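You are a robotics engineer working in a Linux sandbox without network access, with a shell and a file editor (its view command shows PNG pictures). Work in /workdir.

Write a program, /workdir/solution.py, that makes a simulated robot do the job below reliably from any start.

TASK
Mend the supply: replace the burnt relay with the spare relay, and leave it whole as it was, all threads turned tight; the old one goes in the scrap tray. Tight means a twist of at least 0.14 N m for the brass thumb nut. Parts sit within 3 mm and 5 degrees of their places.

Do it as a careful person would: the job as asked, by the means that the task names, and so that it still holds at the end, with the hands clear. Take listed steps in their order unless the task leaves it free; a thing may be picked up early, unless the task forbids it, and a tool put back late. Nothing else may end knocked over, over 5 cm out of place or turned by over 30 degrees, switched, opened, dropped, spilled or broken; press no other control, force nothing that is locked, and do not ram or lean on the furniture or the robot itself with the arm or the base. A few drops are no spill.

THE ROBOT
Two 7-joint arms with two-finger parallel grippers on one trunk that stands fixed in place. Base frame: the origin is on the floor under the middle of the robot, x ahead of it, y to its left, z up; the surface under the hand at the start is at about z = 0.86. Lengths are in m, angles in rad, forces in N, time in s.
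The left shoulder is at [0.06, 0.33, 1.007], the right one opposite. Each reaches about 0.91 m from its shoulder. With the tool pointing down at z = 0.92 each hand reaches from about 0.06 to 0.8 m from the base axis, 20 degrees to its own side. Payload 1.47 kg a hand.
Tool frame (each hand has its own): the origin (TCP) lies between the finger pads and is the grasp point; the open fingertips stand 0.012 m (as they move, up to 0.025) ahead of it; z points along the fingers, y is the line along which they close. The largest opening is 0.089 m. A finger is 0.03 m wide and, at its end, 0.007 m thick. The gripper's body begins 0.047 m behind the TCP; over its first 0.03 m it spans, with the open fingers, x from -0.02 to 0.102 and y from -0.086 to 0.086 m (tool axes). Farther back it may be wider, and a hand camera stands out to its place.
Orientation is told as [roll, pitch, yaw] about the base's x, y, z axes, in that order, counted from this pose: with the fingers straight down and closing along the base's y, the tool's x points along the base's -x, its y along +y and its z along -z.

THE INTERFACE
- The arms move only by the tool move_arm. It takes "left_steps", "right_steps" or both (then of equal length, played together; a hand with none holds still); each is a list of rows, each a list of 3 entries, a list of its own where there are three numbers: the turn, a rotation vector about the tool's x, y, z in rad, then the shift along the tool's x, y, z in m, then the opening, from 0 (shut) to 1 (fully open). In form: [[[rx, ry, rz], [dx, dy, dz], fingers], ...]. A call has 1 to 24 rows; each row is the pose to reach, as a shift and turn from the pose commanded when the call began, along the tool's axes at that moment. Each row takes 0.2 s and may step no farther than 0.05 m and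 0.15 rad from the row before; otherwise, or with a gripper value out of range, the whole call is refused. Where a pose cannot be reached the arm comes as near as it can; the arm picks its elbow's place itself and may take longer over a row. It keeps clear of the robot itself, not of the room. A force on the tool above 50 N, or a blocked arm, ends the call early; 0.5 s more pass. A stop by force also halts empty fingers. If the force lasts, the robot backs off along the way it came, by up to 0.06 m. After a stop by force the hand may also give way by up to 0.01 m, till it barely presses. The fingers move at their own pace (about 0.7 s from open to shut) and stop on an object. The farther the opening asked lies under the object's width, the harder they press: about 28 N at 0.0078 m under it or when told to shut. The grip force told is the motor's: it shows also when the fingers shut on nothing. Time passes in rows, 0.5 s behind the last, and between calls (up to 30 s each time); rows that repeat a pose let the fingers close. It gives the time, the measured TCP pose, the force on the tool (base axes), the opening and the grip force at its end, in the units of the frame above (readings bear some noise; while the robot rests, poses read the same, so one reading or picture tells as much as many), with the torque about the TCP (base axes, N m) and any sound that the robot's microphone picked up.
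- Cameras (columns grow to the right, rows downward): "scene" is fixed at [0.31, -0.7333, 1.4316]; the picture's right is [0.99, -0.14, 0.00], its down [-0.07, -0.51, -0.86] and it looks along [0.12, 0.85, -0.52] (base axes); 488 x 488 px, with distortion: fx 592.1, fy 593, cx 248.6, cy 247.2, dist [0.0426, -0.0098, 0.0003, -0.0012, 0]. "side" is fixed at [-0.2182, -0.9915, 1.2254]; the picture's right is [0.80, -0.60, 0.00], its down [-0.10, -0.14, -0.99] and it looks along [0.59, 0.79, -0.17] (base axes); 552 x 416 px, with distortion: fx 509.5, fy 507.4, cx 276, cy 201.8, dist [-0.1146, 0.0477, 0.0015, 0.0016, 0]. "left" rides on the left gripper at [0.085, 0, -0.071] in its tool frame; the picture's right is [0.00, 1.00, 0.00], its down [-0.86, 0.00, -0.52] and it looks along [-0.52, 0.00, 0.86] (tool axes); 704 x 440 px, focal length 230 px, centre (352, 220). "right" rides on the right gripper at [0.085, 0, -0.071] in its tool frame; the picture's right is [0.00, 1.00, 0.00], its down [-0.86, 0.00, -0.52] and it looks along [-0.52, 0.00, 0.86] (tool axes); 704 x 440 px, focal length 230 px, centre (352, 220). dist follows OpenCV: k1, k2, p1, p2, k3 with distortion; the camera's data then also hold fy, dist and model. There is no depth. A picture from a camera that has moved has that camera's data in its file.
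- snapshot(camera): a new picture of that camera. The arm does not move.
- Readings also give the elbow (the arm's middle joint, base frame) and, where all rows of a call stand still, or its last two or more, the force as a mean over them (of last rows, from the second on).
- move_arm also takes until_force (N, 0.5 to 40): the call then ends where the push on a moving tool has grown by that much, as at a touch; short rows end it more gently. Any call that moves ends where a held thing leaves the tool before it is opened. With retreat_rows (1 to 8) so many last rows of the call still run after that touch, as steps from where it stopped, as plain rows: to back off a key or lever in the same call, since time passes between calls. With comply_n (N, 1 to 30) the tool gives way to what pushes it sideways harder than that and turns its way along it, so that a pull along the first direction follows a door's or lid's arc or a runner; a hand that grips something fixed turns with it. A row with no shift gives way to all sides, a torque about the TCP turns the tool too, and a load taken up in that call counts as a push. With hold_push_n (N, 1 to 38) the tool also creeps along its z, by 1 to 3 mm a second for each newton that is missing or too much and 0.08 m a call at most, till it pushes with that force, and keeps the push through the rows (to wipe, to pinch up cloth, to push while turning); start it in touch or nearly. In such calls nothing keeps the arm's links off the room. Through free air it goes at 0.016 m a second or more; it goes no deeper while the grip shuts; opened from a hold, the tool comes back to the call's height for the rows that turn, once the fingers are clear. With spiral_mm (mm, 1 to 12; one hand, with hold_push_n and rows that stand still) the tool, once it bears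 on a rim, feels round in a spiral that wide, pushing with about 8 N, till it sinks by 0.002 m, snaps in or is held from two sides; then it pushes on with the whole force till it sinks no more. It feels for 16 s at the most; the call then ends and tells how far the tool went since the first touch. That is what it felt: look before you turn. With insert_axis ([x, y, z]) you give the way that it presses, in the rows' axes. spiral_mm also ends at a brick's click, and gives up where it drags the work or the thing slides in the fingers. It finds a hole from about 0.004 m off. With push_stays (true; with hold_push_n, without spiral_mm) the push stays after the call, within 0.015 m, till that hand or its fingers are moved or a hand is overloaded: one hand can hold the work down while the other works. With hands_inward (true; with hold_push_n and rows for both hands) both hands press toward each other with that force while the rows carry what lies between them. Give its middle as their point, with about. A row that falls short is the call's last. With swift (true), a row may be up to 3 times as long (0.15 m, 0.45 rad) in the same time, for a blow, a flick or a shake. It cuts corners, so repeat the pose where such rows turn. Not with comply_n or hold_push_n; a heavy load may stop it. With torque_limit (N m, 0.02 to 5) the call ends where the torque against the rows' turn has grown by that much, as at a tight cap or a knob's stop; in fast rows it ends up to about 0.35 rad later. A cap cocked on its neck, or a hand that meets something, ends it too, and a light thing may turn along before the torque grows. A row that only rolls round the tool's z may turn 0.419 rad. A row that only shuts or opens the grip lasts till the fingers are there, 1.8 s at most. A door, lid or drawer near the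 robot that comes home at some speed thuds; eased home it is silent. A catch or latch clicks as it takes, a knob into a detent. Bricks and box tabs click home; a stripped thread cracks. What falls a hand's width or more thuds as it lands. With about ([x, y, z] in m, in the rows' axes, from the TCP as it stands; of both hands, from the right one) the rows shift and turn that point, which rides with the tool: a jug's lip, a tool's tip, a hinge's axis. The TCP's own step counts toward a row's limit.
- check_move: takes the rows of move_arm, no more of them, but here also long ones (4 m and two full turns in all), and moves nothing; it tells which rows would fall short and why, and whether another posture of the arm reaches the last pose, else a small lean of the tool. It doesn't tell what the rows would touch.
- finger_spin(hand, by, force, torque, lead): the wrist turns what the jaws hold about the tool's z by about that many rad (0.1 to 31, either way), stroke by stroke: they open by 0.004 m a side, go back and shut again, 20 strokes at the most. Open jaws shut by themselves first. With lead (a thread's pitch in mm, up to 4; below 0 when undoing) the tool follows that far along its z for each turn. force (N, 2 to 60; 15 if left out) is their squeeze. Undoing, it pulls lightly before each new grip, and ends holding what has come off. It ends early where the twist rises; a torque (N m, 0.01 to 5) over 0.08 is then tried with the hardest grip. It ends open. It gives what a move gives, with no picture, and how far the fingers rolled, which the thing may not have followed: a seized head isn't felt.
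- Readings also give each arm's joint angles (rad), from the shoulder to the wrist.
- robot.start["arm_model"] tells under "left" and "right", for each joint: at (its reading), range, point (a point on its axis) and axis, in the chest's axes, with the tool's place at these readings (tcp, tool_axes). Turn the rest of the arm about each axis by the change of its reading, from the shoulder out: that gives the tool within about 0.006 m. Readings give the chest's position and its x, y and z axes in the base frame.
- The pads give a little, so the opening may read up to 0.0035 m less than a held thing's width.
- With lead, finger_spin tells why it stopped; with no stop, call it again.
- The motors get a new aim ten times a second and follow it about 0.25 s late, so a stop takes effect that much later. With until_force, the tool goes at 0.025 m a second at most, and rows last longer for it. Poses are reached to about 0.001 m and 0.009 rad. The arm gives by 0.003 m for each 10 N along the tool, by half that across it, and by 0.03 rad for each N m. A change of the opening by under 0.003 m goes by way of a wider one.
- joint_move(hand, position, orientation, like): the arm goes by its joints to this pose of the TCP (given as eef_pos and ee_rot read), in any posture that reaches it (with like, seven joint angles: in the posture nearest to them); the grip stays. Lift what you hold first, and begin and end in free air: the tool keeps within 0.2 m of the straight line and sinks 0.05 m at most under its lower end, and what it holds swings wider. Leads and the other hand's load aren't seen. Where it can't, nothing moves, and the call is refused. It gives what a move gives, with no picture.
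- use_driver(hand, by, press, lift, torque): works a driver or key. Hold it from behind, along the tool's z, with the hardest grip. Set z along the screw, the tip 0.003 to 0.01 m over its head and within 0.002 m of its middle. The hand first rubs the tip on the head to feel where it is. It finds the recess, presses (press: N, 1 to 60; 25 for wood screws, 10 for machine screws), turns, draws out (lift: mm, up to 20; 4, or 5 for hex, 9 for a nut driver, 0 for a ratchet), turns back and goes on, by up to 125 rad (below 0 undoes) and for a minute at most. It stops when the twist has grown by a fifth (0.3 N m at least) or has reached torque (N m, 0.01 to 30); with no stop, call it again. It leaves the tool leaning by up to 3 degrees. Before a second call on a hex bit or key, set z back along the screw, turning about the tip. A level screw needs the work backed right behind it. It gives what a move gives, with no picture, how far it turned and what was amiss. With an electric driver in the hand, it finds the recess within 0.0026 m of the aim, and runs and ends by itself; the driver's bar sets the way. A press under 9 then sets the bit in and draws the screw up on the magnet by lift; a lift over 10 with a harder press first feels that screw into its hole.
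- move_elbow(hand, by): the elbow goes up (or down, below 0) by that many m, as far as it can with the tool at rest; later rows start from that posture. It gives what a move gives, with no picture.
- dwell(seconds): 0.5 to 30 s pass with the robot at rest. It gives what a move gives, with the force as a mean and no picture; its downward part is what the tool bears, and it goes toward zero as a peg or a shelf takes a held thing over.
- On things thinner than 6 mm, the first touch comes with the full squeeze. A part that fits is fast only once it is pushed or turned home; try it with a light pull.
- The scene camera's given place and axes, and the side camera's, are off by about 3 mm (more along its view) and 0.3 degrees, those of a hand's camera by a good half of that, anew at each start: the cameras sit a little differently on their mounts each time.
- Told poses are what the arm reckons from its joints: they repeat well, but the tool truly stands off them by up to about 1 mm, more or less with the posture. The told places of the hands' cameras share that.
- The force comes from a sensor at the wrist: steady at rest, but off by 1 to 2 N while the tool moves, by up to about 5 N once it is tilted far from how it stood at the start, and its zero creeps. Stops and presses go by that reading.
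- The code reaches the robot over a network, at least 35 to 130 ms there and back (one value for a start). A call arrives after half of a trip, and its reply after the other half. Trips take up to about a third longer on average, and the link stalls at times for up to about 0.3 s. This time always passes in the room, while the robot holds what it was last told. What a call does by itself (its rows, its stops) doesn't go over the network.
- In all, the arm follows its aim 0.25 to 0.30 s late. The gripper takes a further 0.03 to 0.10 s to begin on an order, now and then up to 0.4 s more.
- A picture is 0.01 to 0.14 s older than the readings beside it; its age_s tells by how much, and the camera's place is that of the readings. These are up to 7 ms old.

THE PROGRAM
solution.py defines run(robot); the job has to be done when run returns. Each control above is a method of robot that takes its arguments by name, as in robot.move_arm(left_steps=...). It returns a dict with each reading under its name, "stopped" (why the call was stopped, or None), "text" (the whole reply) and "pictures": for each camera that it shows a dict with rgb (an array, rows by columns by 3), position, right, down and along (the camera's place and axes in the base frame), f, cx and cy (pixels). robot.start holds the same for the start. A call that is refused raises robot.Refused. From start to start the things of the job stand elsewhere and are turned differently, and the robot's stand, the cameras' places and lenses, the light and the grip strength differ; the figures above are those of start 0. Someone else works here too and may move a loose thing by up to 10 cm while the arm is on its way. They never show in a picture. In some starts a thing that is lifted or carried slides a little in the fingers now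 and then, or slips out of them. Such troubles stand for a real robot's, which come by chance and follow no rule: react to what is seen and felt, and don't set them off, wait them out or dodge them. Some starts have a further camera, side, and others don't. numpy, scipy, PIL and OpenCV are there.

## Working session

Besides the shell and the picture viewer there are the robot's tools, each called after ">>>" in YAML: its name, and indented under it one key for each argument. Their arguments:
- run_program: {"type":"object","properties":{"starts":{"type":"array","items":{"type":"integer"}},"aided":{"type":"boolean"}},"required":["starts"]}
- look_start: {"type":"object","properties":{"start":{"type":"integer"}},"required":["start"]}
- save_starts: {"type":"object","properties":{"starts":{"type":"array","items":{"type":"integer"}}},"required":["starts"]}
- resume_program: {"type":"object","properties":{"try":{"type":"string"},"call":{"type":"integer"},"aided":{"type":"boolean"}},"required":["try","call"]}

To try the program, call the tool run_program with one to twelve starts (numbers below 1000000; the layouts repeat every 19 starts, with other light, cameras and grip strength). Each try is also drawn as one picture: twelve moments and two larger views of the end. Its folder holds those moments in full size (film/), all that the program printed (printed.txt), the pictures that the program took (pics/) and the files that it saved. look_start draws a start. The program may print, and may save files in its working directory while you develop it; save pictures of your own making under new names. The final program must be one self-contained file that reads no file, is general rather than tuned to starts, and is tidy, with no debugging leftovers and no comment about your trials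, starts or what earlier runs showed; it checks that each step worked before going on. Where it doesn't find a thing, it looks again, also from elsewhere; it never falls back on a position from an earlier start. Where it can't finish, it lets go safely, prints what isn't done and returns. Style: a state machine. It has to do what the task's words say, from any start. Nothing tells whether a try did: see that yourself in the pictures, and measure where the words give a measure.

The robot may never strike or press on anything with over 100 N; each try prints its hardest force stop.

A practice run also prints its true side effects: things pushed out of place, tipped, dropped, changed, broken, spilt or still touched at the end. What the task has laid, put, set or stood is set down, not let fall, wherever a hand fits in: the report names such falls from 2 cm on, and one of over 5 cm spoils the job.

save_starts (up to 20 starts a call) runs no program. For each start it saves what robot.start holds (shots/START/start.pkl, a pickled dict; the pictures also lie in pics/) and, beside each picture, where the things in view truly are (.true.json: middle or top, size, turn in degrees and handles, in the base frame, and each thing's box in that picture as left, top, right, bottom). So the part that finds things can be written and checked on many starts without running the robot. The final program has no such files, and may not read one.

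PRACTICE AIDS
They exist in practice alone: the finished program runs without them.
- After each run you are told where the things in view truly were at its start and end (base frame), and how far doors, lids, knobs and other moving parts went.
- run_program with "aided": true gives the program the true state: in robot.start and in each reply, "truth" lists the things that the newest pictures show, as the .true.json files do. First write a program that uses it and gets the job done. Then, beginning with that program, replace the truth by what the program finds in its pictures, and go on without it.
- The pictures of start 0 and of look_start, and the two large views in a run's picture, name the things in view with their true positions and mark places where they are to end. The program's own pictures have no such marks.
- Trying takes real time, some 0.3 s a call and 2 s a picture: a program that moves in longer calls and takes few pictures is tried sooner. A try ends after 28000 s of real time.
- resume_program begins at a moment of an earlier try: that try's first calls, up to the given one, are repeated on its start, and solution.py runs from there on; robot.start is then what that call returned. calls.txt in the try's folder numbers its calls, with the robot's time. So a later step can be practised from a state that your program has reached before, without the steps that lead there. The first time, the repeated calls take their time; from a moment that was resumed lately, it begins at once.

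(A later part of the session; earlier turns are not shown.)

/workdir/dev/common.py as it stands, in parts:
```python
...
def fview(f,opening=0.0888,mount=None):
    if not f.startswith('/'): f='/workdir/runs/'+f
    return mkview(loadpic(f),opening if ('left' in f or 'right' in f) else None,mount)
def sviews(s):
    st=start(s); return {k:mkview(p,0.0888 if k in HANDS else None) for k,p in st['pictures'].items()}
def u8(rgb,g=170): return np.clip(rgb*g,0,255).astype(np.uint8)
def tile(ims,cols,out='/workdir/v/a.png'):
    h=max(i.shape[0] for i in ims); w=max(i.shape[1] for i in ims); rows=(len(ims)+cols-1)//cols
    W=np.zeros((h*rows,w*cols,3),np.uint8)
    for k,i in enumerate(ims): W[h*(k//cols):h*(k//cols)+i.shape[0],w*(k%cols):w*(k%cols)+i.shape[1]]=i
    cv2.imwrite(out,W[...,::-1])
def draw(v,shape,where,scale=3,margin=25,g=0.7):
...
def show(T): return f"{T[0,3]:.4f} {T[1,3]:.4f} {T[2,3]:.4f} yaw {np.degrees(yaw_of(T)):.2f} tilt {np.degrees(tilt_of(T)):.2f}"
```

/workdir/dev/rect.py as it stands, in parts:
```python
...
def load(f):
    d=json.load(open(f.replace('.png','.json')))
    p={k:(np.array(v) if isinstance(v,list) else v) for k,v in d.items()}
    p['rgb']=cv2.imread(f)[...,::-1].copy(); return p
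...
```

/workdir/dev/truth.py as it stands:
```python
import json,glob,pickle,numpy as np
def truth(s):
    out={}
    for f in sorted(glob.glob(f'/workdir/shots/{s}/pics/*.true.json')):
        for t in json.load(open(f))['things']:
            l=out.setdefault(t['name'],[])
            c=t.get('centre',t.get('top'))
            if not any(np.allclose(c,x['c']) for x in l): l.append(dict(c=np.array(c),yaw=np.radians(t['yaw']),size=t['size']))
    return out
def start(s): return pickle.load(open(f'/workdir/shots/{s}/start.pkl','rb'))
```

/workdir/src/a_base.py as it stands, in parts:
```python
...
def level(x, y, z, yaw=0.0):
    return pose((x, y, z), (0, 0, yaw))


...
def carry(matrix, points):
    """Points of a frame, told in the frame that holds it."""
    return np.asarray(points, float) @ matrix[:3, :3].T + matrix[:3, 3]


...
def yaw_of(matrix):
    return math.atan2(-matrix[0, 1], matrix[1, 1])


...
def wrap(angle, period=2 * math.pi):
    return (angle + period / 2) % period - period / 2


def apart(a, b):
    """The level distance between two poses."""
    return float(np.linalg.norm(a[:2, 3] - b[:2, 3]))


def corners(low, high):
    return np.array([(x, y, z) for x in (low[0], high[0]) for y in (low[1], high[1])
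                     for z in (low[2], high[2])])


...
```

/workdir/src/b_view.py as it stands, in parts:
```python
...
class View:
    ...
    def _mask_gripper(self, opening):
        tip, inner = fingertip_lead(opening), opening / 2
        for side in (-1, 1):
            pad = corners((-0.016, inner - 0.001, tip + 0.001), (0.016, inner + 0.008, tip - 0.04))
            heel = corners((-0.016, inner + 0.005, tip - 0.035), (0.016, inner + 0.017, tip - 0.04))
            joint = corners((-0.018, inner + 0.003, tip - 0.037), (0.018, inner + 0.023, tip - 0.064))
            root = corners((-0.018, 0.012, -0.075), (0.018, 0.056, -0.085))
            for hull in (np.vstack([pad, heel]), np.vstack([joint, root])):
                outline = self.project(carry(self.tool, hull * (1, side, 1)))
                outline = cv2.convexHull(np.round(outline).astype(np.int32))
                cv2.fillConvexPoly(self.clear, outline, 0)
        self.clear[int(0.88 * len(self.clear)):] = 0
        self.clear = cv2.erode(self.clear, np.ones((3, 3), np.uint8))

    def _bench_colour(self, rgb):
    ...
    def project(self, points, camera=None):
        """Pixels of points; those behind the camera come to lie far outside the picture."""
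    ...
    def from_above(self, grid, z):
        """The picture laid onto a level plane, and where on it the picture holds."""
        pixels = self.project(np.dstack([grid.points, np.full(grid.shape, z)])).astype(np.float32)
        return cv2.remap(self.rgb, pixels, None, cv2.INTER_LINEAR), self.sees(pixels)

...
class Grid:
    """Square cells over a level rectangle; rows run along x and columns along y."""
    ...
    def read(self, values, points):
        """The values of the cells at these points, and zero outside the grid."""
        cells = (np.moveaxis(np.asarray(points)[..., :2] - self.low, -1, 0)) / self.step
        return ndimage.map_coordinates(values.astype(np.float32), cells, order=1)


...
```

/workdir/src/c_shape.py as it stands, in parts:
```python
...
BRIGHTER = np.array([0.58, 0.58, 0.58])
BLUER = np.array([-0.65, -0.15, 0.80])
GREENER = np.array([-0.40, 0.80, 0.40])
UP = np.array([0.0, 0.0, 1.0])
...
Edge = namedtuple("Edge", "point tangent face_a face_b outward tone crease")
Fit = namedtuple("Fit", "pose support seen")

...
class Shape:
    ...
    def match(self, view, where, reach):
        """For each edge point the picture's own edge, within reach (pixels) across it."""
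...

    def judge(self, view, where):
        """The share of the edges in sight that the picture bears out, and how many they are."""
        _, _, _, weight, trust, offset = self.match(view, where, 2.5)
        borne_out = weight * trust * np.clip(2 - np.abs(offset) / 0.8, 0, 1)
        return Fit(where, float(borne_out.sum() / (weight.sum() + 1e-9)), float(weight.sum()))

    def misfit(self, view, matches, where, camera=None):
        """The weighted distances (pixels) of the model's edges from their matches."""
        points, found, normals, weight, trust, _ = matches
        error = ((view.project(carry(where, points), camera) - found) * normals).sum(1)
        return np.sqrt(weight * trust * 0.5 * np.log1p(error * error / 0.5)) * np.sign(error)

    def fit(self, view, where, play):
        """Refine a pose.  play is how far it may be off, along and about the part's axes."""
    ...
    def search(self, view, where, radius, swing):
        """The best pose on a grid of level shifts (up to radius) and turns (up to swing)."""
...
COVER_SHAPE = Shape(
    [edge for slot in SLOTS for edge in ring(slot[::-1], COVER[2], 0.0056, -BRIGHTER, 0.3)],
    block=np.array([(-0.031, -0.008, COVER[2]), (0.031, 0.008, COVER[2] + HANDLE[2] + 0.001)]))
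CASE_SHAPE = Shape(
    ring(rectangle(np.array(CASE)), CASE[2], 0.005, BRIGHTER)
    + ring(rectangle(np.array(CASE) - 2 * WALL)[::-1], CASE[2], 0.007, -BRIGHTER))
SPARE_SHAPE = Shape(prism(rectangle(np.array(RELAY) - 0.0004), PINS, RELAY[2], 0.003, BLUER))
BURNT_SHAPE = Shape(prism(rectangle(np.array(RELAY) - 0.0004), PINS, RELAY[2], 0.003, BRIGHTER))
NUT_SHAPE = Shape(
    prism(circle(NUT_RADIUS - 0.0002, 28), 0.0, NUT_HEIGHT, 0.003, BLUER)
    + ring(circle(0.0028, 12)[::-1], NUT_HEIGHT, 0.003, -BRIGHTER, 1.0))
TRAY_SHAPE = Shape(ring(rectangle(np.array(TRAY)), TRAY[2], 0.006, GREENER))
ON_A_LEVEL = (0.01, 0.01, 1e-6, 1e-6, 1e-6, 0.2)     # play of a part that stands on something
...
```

View /workdir/v/a.png

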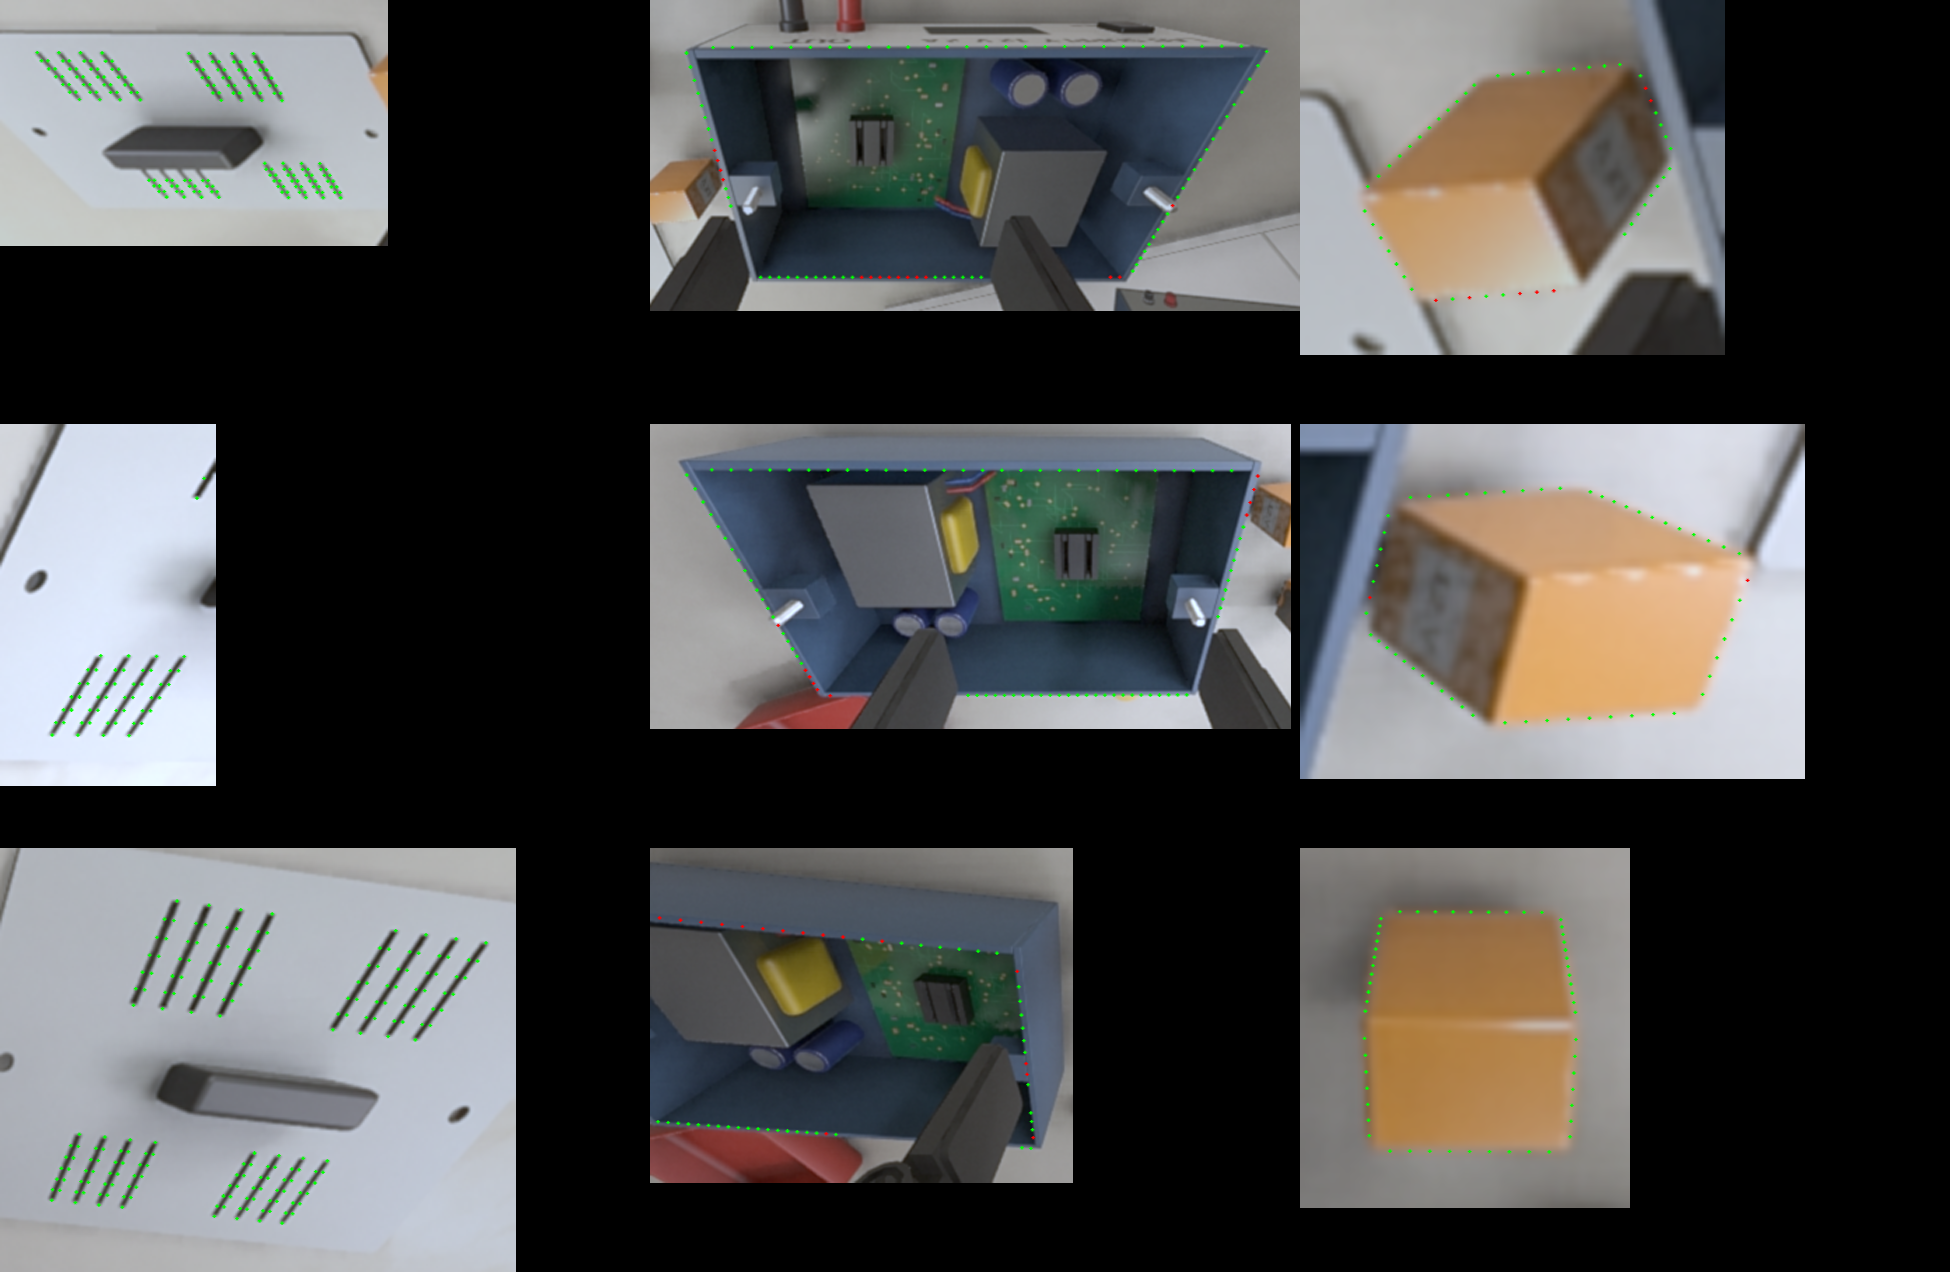

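```bash
cd /workdir; python3 - <<'EOF'
s=open('src/c_shape.py').read()
s=s.replace("""GREENER =""","""WARMER = np.array([0.85, 0.10, -0.50])
LESS_BLUE = np.array([0.45, 0.00, -0.90])
GREENER =""")
s=s.replace("CASE[2], 0.005, BRIGHTER)","CASE[2], 0.005, WARMER, 0.2)").replace("CASE[2], 0.007, -BRIGHTER))","CASE[2], 0.007, LESS_BLUE, 0.7))")
open('src/c_shape.py','w').write(s)
EOF
python3 - <<'EOF'
exec(open('/workdir/dev/common.py').read())
m=np.load('/workdir/dev/m0.npy')
fs=[('114',.0444),('118',.0444),('131',.028),('143',.0444),('146',.0888),('151',.0888),('154',.0888),('157',.0444),('162',.0888),('165',.0888),('169',.0888)]
vs=[fview(f'007_start0/pics/{n}_right.png',o,m) for n,o in fs]
ims=[]
for v,(n,_) in zip(vs,fs):
    f=CASE_SHAPE.fit(v,CASE_SHAPE.search(v,level(0.499,-0.075,0.86,np.radians(-112)),0.012,0.06),ON_A_LEVEL); print(n,'case',show(f.pose),round(f.support,2),round(f.seen))
    if n in('114','143','146','151','154','165'): ims+=[draw(v,CASE_SHAPE,f.pose,1.4)[:620,:800]]
for n in ('112','109','106','102'):
    v=fview(f'006_start0/pics/{n}_right.png',0.0888,m)
    f=CASE_SHAPE.fit(v,CASE_SHAPE.search(v,level(0.499,-0.075,0.86,np.radians(-112)),0.012,0.06),ON_A_LEVEL); print(n,'case',show(f.pose),round(f.support,2),round(f.seen))
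tile(ims,3)
EOF
```

```text
114 case 0.4989 -0.0747 0.8600 yaw -111.60 tilt 0.00 0.93 102
118 case 0.4989 -0.0750 0.8600 yaw -111.59 tilt 0.00 0.89 83
131 case 0.4996 -0.0728 0.8600 yaw -111.63 tilt 0.00 0.89 114
143 case 0.4990 -0.0746 0.8600 yaw -111.73 tilt 0.00 1.0 66
146 case 0.4988 -0.0745 0.8600 yaw -111.62 tilt 0.00 0.91 130
151 case 0.4991 -0.0746 0.8600 yaw -111.62 tilt 0.00 0.94 130
154 case 0.4988 -0.0746 0.8600 yaw -111.60 tilt 0.00 0.92 119
157 case 0.4992 -0.0749 0.8600 yaw -111.60 tilt 0.00 0.93 88
162 case 0.4989 -0.0746 0.8600 yaw -111.56 tilt 0.00 0.98 68
165 case 0.4991 -0.0748 0.8600 yaw -111.57 tilt 0.00 0.87 75
169 case 0.4990 -0.0746 0.8600 yaw -111.57 tilt 0.00 0.92 76
112 case 0.4988 -0.0747 0.8600 yaw -111.59 tilt 0.00 0.82 112
109 case 0.4992 -0.0746 0.8600 yaw -111.61 tilt 0.00 0.96 146
106 case 0.4988 -0.0749 0.8600 yaw -111.56 tilt 0.00 0.94 155
102 case 0.4988 -0.0747 0.8600 yaw -111.65 tilt 0.00 0.98 147
```

View /workdir/v/a.png

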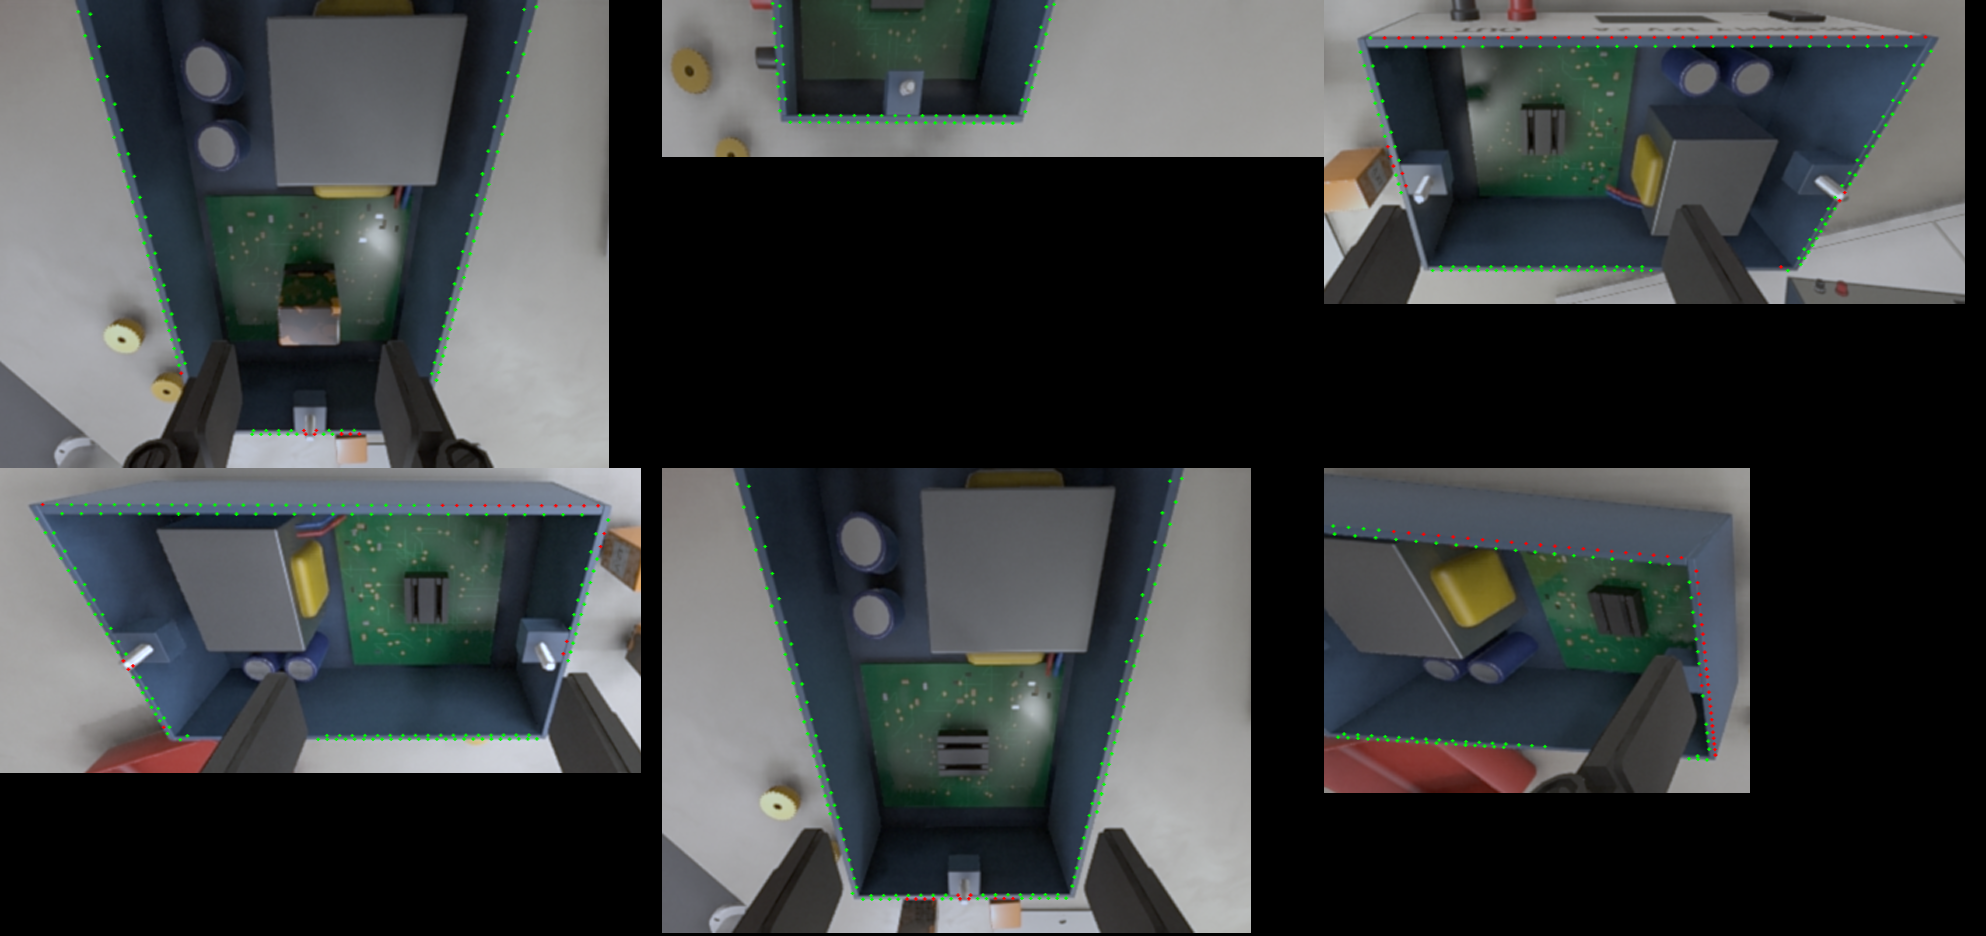

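```bash
cd /workdir; python3 - <<'EOF'
s=open('src/c_shape.py').read()
s=s.replace('''Fit = namedtuple("Fit", "pose support seen")''','''# A pose, the share of its edges that the picture bears out, how many edge points are in
# sight, and how far the place may be off in its least certain level direction.
Fit = namedtuple("Fit", "pose support seen doubt")''')
old=s[s.index("    def judge("):s.index("    def misfit(")]
new='''    def judge(self, view, where):
        points, _, normals, weight, trust, offset = self.match(view, where, 2.5)
        good = weight * trust * np.clip(2 - np.abs(offset) / 0.8, 0, 1)
        points = carry(where, points)
        gain = np.stack([((view.project(points + 1e-3 * axis) - view.project(points)) * normals).sum(1)
                         for axis in np.eye(3)[:2]], -1) / 1e-3
        firmness = np.linalg.eigvalsh(gain.T @ (gain * good[:, None]))[0]
        return Fit(where, float(good.sum() / (weight.sum() + 1e-9)), float(weight.sum()),
                   1 / math.sqrt(max(firmness, 1.0)))

'''
s=s.replace(old,new)
open('src/c_shape.py','w').write(s)
s=open('src/b_view.py').read()
s=s.replace('''                outline = self.project(carry(self.tool, hull * (1, side, 1)))
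                outline = cv2.convexHull(np.round(outline).astype(np.int32))
                cv2.fillConvexPoly(self.clear, outline, 0)
        self.clear[int(0.88 * len(self.clear)):] = 0
        self.clear = cv2.erode(self.clear, np.ones((3, 3), np.uint8))
''','''                self.mask(carry(self.tool, hull * (1, side, 1)))
        self.clear[int(0.88 * len(self.clear)):] = 0

    def mask(self, points):
        """Leave out what lies behind the convex body with these corners."""
        outline = cv2.convexHull(np.round(self.project(points)).astype(np.int32))
        cv2.fillConvexPoly(self.clear, outline, 0)
        cv2.polylines(self.clear, [outline], True, 0, 2)
''')
open('src/b_view.py','w').write(s)
EOF
cat > src/d_find.py <<'EOF'

# -------------------------------------------------------------- finding parts

AREA = ((0.15, -0.75), (0.95, 0.60))    # the part of the room that is searched


def hue(rgb):
    """Red less green and green less blue, each against the brightness."""
    total = rgb.sum(-1) / 3 + 0.08
    return (rgb[..., 0] - rgb[..., 1]) / total, (rgb[..., 1] - rgb[..., 2]) / total


def is_orange(rgb):
    red, yellow = hue(rgb)
    return (red > 0.22) & (yellow > 0.22) & (red < 2.2 * yellow) & (rgb[..., 0] > 0.25)


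def is_brass(rgb):
    red, yellow = hue(rgb)
    return (yellow > 0.25) & (red < 0.9 * yellow) & (red > -0.15)


def is_red(rgb):
    red, yellow = hue(rgb)
    return (red > 0.6) & (yellow < 0.3 * red)


def is_green(rgb):
    red, yellow = hue(rgb)
    return (red < -0.3) & (yellow > 0.05)


def is_case(rgb):
    red, yellow = hue(rgb)
    return (red < -0.12) & (red + yellow < -0.25) | is_green(rgb)


def is_charred(rgb):
    return (rgb[..., 0] < 0.42) & (rgb[..., 1] < 0.38) & ~is_red(rgb) & ~is_case(rgb)


def patches(view, colour, z, least, most, closing=1):
    """The middles and long directions of the patches of a colour, by their area in m^2."""
    grid = Grid(*AREA, 0.002)
    rgb, valid = view.from_above(grid, z)
    mask = cv2.morphologyEx((colour(rgb) & valid).astype(np.uint8), cv2.MORPH_CLOSE,
                            np.ones((closing, closing), np.uint8))
    found = []
    for outline in cv2.findContours(mask, cv2.RETR_EXTERNAL, cv2.CHAIN_APPROX_NONE)[0]:
        area = (cv2.contourArea(outline) + len(outline) / 2) * grid.step ** 2
        if least < area < most:
            box = cv2.boxPoints(cv2.minAreaRect(outline))[:, ::-1] * grid.step + grid.low
            side = max(box[1] - box[0], box[2] - box[1], key=np.linalg.norm)
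            found.append((area, *box.mean(0), math.atan2(side[1], side[0])))
    return [patch[1:] for patch in sorted(found, reverse=True)[:8]]


def slot_patterns(view, z):
    """The places where the picture looks most like the cover's slots."""
    grid = Grid(*AREA, 0.002)
    rgb, valid = view.from_above(grid, z + COVER[2])
    grey = rgb.mean(2)
    closed = cv2.morphologyEx(grey, cv2.MORPH_CLOSE, np.ones((5, 5), np.uint8))
    lines = (np.minimum((closed - grey) / (closed + 0.15), 0.2) * valid).astype(np.float32)
    patch = Grid((-0.11, -0.11), (0.111, 0.111), grid.step).points
    peaks = []
    for yaw in np.arange(0, math.pi, 0.05):
        x = np.abs(patch @ (math.cos(yaw), math.sin(yaw)))
        y = np.abs(patch @ (-math.sin(yaw), math.cos(yaw)))
        field = (x < 0.072) & (y > 0.018) & (y < 0.054)
        slots = (np.clip(1.25 - np.abs(wrap(x, 0.01)) / 0.002, 0, 1)
                 * (np.abs(x - 0.035) < 0.02) * (np.abs(y - 0.036) < 0.014))
        pattern = (slots - slots[field].mean()) * field
        score = cv2.filter2D(lines, -1, pattern.astype(np.float32))
        cell = np.unravel_index(np.argmax(score), score.shape)
        peaks.append((score[cell], *grid.points[cell], yaw))
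    return [peak[1:] for peak in sorted(peaks, reverse=True)[:4]]


class Kind:
    """How a kind of part is found: by rough hints, and then by its edges."""

    def __init__(self, shape, hints, slack, swing, support, symmetry=math.pi):
        self.shape, self.hints, self.slack, self.swing = shape, hints, slack, swing
        self.support, self.symmetry = support, symmetry

    def near(self, view, where, radius, swing):
        """The part close to where it is thought to be, or None."""
        fit = self.shape.fit(view, self.shape.search(view, where, radius, swing), ON_A_LEVEL)
        enough = fit.seen > 0.2 * len(self.shape.edges.point)
        return fit if enough and fit.support > self.support else None

    def anywhere(self, view, z):
        """All that looks like the part standing at this height."""
        fits = (self.near(view, level(x, y, z, yaw), self.slack, self.swing)
                for x, y, yaw in self.hints(view, z))
        return [fit for fit in fits if fit]

    def agreed(self, views, z):
        """The places at which at least two of the pictures show the part, best first."""
        found = [(fit, k) for k, view in enumerate(views) for fit in self.anywhere(view, z)]
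        found.sort(key=lambda entry: entry[0].doubt / entry[0].support ** 3)
        places = []
        for fit, _ in found:
            witnesses = {k for other, k in found if apart(other.pose, fit.pose) < 0.014}
            if len(witnesses) > 1 and all(apart(fit.pose, place) > 0.02 for place in places):
                places.append(fit.pose)
        return places


THE_COVER = Kind(COVER_SHAPE, slot_patterns, 0.006, 0.04, 0.6)
THE_CASE = Kind(CASE_SHAPE, lambda view, z: patches(view, is_case, z + 0.055, 0.008, 0.05, 7),
                0.03, 0.3, 0.6)
THE_TRAY = Kind(TRAY_SHAPE, lambda view, z: patches(view, is_red, z + 0.025, 0.005, 0.03, 3),
                0.02, 0.25, 0.5)
THE_SPARE = Kind(SPARE_SHAPE, lambda view, z: patches(view, is_orange, z + 0.024, 2e-4, 3e-3, 3),
                 0.012, math.pi / 2, 0.6)
THE_BURNT = Kind(BURNT_SHAPE, lambda view, z: patches(view, is_charred, z + 0.024, 2e-4, 3e-3, 3),
                 0.012, math.pi / 2, 0.6)
A_NUT = Kind(NUT_SHAPE, lambda view, z: patches(view, is_brass, z + 0.007, 5e-5, 1.2e-3, 3),
             0.01, 0.0, 0.5, symmetry=None)

EOF
cat > dev/t_survey.py <<'EOF'
exec(open('/workdir/dev/common.py').read())
for s in map(int,sys.argv[1:]):
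    t=truth(s); V=sviews(s); t0=time.time(); line=f'{s:2d}'
    for name,kind,z in (('supply cover',THE_COVER,0.924),('spare relay',THE_SPARE,0.86),('scrap tray',THE_TRAY,0.86)):
        T=level(*t[name][0]['c'][:2],z,t[name][0]['yaw']); line+=f' | {name[:6]}'
        for k,v in V.items():
            fs=kind.anywhere(v,z); ok=[f for f in fs if apart(f.pose,T)<0.014]; bad=len(fs)-len(ok)
            b=max(ok,key=lambda f:f.support) if ok else None
            line+=f" {k[:2]}:"+(f"{apart(b.pose,T)*1000:.0f}/{np.degrees(wrap(yaw_of(b.pose)-yaw_of(T),np.pi)):.0f}/{b.support:.2f}" if b else '--')+(f"!{bad}" if bad else '')
    print(line,f'{time.time()-t0:.1f}s',flush=True)
EOF
(python3 dev/t_survey.py 0 1 2 3 4 5 6 7 8 9 > /tmp/a.txt & python3 dev/t_survey.py 10 11 12 13 14 15 16 17 18 > /tmp/b.txt; wait; cat /tmp/a.txt /tmp/b.txt)
```

```text
 0 | supply sc:5/0/0.98 ri:1/0/1.00 le:1/0/1.00 si:-- | spare  sc:4/-3/0.99 ri:1/3/0.99 le:8/85/0.76 si:9/2/0.98 | scrap  sc:10/0/0.99 ri:1/-0/0.98 le:1/0/0.84 si:--!1 3.9s
 1 | supply sc:9/0/1.00 ri:2/0/1.00 le:-- si:-- | spare  sc:-- ri:8/89/0.74!1 le:4/-5/0.83 si:-- | scrap  sc:--!1 ri:4/0/0.97 le:2/-0/0.97 si:--!1 3.7s
 2 | supply sc:2/0/1.00 ri:5/1/0.99 le:3/0/0.99!1 si:-- | spare  sc:2/-4/0.93 ri:5/1/0.99 le:3/0/0.95 si:--!1 | scrap  sc:5/-0/0.95 ri:6/0/1.00 le:3/0/0.98 si:--!1 3.4s
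 3 | supply sc:6/-0/1.00 ri:3/-0/1.00 le:-- si:-- | spare  sc:6/-1/1.00 ri:3/-0/1.00 le:3/-1/0.85 si:-- | scrap  sc:6/0/0.99 ri:4/0/0.99 le:5/0/0.99 si:4/1/0.99 3.8s
 4 | supply sc:2/0/1.00 ri:3/0/1.00 le:-- si:-- | spare  sc:1/2/0.97 ri:4/1/0.98 le:2/5/0.83!1 si:-- | scrap  sc:3/0/0.90 ri:5/0/0.99 le:4/-0/0.97 si:7/0/1.00 3.6s
 5 | supply sc:3/0/1.00 ri:2/0/1.00 le:2/0/1.00 si:3/0/0.99 | spare  sc:2/3/1.00 ri:2/-0/1.00 le:1/-2/0.83 si:2/-3/1.00 | scrap  sc:7/0/0.92 ri:2/1/0.97 le:4/0/0.95 si:7/1/1.00 3.5s
 6 | supply sc:4/0/1.00 ri:5/-0/0.94 le:3/0/1.00 si:-- | spare  sc:3/-2/0.95 ri:2/9/0.99 le:6/-3/0.96 si:4/2/1.00 | scrap  sc:6/0/0.98 ri:6/-0/1.00 le:2/0/0.96 si:6/1/0.95 3.7s
 7 | supply sc:4/-0/1.00 ri:4/-0/1.00 le:2/-0/0.98 si:-- | spare  sc:4/1/0.99 ri:5/-5/0.86!2 le:2/8/0.62 si:-- | scrap  sc:4/0/0.82 ri:2/-0/1.00 le:4/0/0.75 si:--!1 3.6s
 8 | supply sc:5/-0/1.00 ri:3/-0/1.00 le:1/-0/1.00 si:-- | spare  sc:4/0/1.00 ri:-- le:1/4/0.92 si:5/3/0.94 | scrap  sc:8/-0/0.96 ri:6/-0/0.99 le:4/0/0.97 si:10/-0/1.00 3.9s
 9 | supply sc:9/0/1.00!1 ri:3/0/1.00 le:3/0/1.00 si:2/0/0.99 | spare  sc:10/2/1.00 ri:2/2/1.00!1 le:3/-9/0.83 si:3/-0/0.93 | scrap  sc:11/-1/0.93 ri:2/0/0.99 le:6/-0/0.91 si:6/0/0.97 4.2s
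10 | supply sc:10/-0/1.00!1 ri:1/0/1.00 le:1/0/1.00 si:13/0/0.98!2 | spare  sc:8/2/1.00 ri:1/2/0.82 le:3/-2/0.89 si:8/-6/0.87 | scrap  sc:13/-1/1.00 ri:2/0/0.98 le:4/0/0.78 si:--!1 3.8s
11 | supply sc:4/-0/1.00 ri:2/-0/1.00 le:-- si:-- | spare  sc:6/1/1.00 ri:3/-2/0.86 le:-- si:13/3/0.98 | scrap  sc:8/1/0.97 ri:--!1 le:1/1/0.99 si:--!1 3.5s
12 | supply sc:3/-0/0.99 ri:--!1 le:2/0/1.00 si:-- | spare  sc:4/2/0.99 ri:1/3/0.88 le:1/-2/0.89 si:13/-3/0.98!2 | scrap  sc:1/-1/0.99 ri:5/0/0.98 le:5/0/0.93 si:-- 3.6s
13 | supply sc:5/0/1.00 ri:2/-0/0.99 le:-- si:10/-0/0.84 | spare  sc:2/-3/0.94 ri:3/-4/0.94 le:0/8/0.84 si:5/-3/0.93 | scrap  sc:9/0/1.00 ri:6/-0/0.98 le:2/-0/0.98 si:--!1 3.6s
14 | supply sc:4/-1/0.99 ri:1/-0/1.00 le:3/-1/1.00 si:-- | spare  sc:3/2/0.92 ri:1/-3/0.94 le:2/5/0.66 si:4/-10/0.96 | scrap  sc:-- ri:2/0/0.97 le:5/0/0.64 si:6/6/0.84 4.0s
15 | supply sc:8/0/1.00!1 ri:4/0/1.00 le:1/0/1.00 si:3/0/1.00 | spare  sc:8/1/0.88 ri:2/5/0.84 le:3/-2/0.87 si:3/-0/1.00 | scrap  sc:13/-0/0.97 ri:7/-0/0.96 le:4/0/0.96 si:6/-0/1.00 4.0s
16 | supply sc:4/-1/0.96 ri:1/-0/1.00 le:4/-1/1.00 si:4/0/0.96 | spare  sc:4/6/0.99 ri:2/1/1.00 le:4/-2/0.74!1 si:2/-6/0.96!1 | scrap  sc:3/-0/1.00 ri:4/0/0.99 le:5/-0/0.85 si:9/0/1.00 4.1s
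17 | supply sc:3/-0/1.00 ri:3/-0/1.00 le:2/0/1.00 si:2/-0/1.00 | spare  sc:2/1/0.94 ri:4/-3/1.00 le:-- si:2/8/0.98 | scrap  sc:4/0/1.00 ri:2/0/0.98 le:1/-0/0.96 si:1/-0/0.72 4.0s
18 | supply sc:8/0/1.00 ri:2/0/1.00 le:2/0/1.00 si:7/0/0.94 | spare  sc:7/-3/0.89!1 ri:2/1/0.89 le:3/7/0.90 si:5/-1/0.98 | scrap  sc:--!1 ri:4/0/0.96 le:2/-0/0.97 si:10/0/0.92 4.2s
```

```bash
cd /workdir; cat >> src/d_find.py <<'EOF'

class BenchMap:
    """Where the bench is bare, from all the pictures that it has been given."""

    def __init__(self):
        self.grid = Grid(*AREA, 0.004)
        self.votes = np.zeros(self.grid.shape)

    def add(self, view, supply):
        """Count the smooth stretch of bench colour that lies round the supply."""
        rgb, valid = view.from_above(self.grid, BENCH)
        rgb = cv2.GaussianBlur(rgb, (0, 0), 0.7)
        red, yellow = hue(rgb)
        brightness = np.log(rgb.mean(2) + 0.05)
        slope = sum(np.hypot(*np.gradient(layer)) for layer in (brightness, yellow))
        plain = (valid & (np.abs(red) < 0.13) & (np.abs(yellow) < 0.2) & (slope < 0.05)
                 & (rgb.mean(2) > 0.35))
        labels, _ = ndimage.label(ndimage.binary_opening(plain, iterations=2))
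        beside = gap_to(supply, CASE, self.grid.points)
        counts = np.bincount(labels[(beside > 0.02) & (beside < 0.1)], minlength=labels.max() + 1)
        sizes = np.bincount(labels.ravel())
        bench = (counts > 150) & (sizes > 1500)
        bench[0] = False
        self.votes += bench[labels]

    def room(self):
        """For each cell, how far it is to the nearest one that is not known to be bare."""
        return ndimage.distance_transform_edt(np.pad(self.votes >= 2, 1))[1:-1, 1:-1] * self.grid.step


def gap_to(where, size, points):
    """The level distance of points from a part's footprint."""
    yaw = yaw_of(where)
    axes = np.array([(math.cos(yaw), -math.sin(yaw)), (math.sin(yaw), math.cos(yaw))])
    local = (np.asarray(points)[..., :2] - where[:2, 3]) @ axes
    return np.linalg.norm(np.maximum(np.abs(local) - np.array(size[:2]) / 2, 0), axis=-1)

EOF
python3 - <<'EOF'
exec(open('/workdir/dev/common.py').read())
ims=[]
for s in range(19):
    t=truth(s); V=sviews(s); T=level(*t['supply cover'][0]['c'][:2],0.86,t['supply cover'][0]['yaw'])
    b=BenchMap(); ch=[]
    for k in ('scene','right','left'):
        v0=b.votes.copy(); b.add(V[k],T); ch.append(b.votes-v0)
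    rgb,_=V['right'].from_above(b.grid,BENCH)
    im=np.hstack([u8(rgb)[::-1,::-1],(np.dstack(ch)*200).astype(np.uint8)[::-1,::-1]]); ims.append(np.pad(im,((2,2),(2,2),(0,0)),constant_values=255))
tile(ims,3)
EOF
```

```text
(no output)
```

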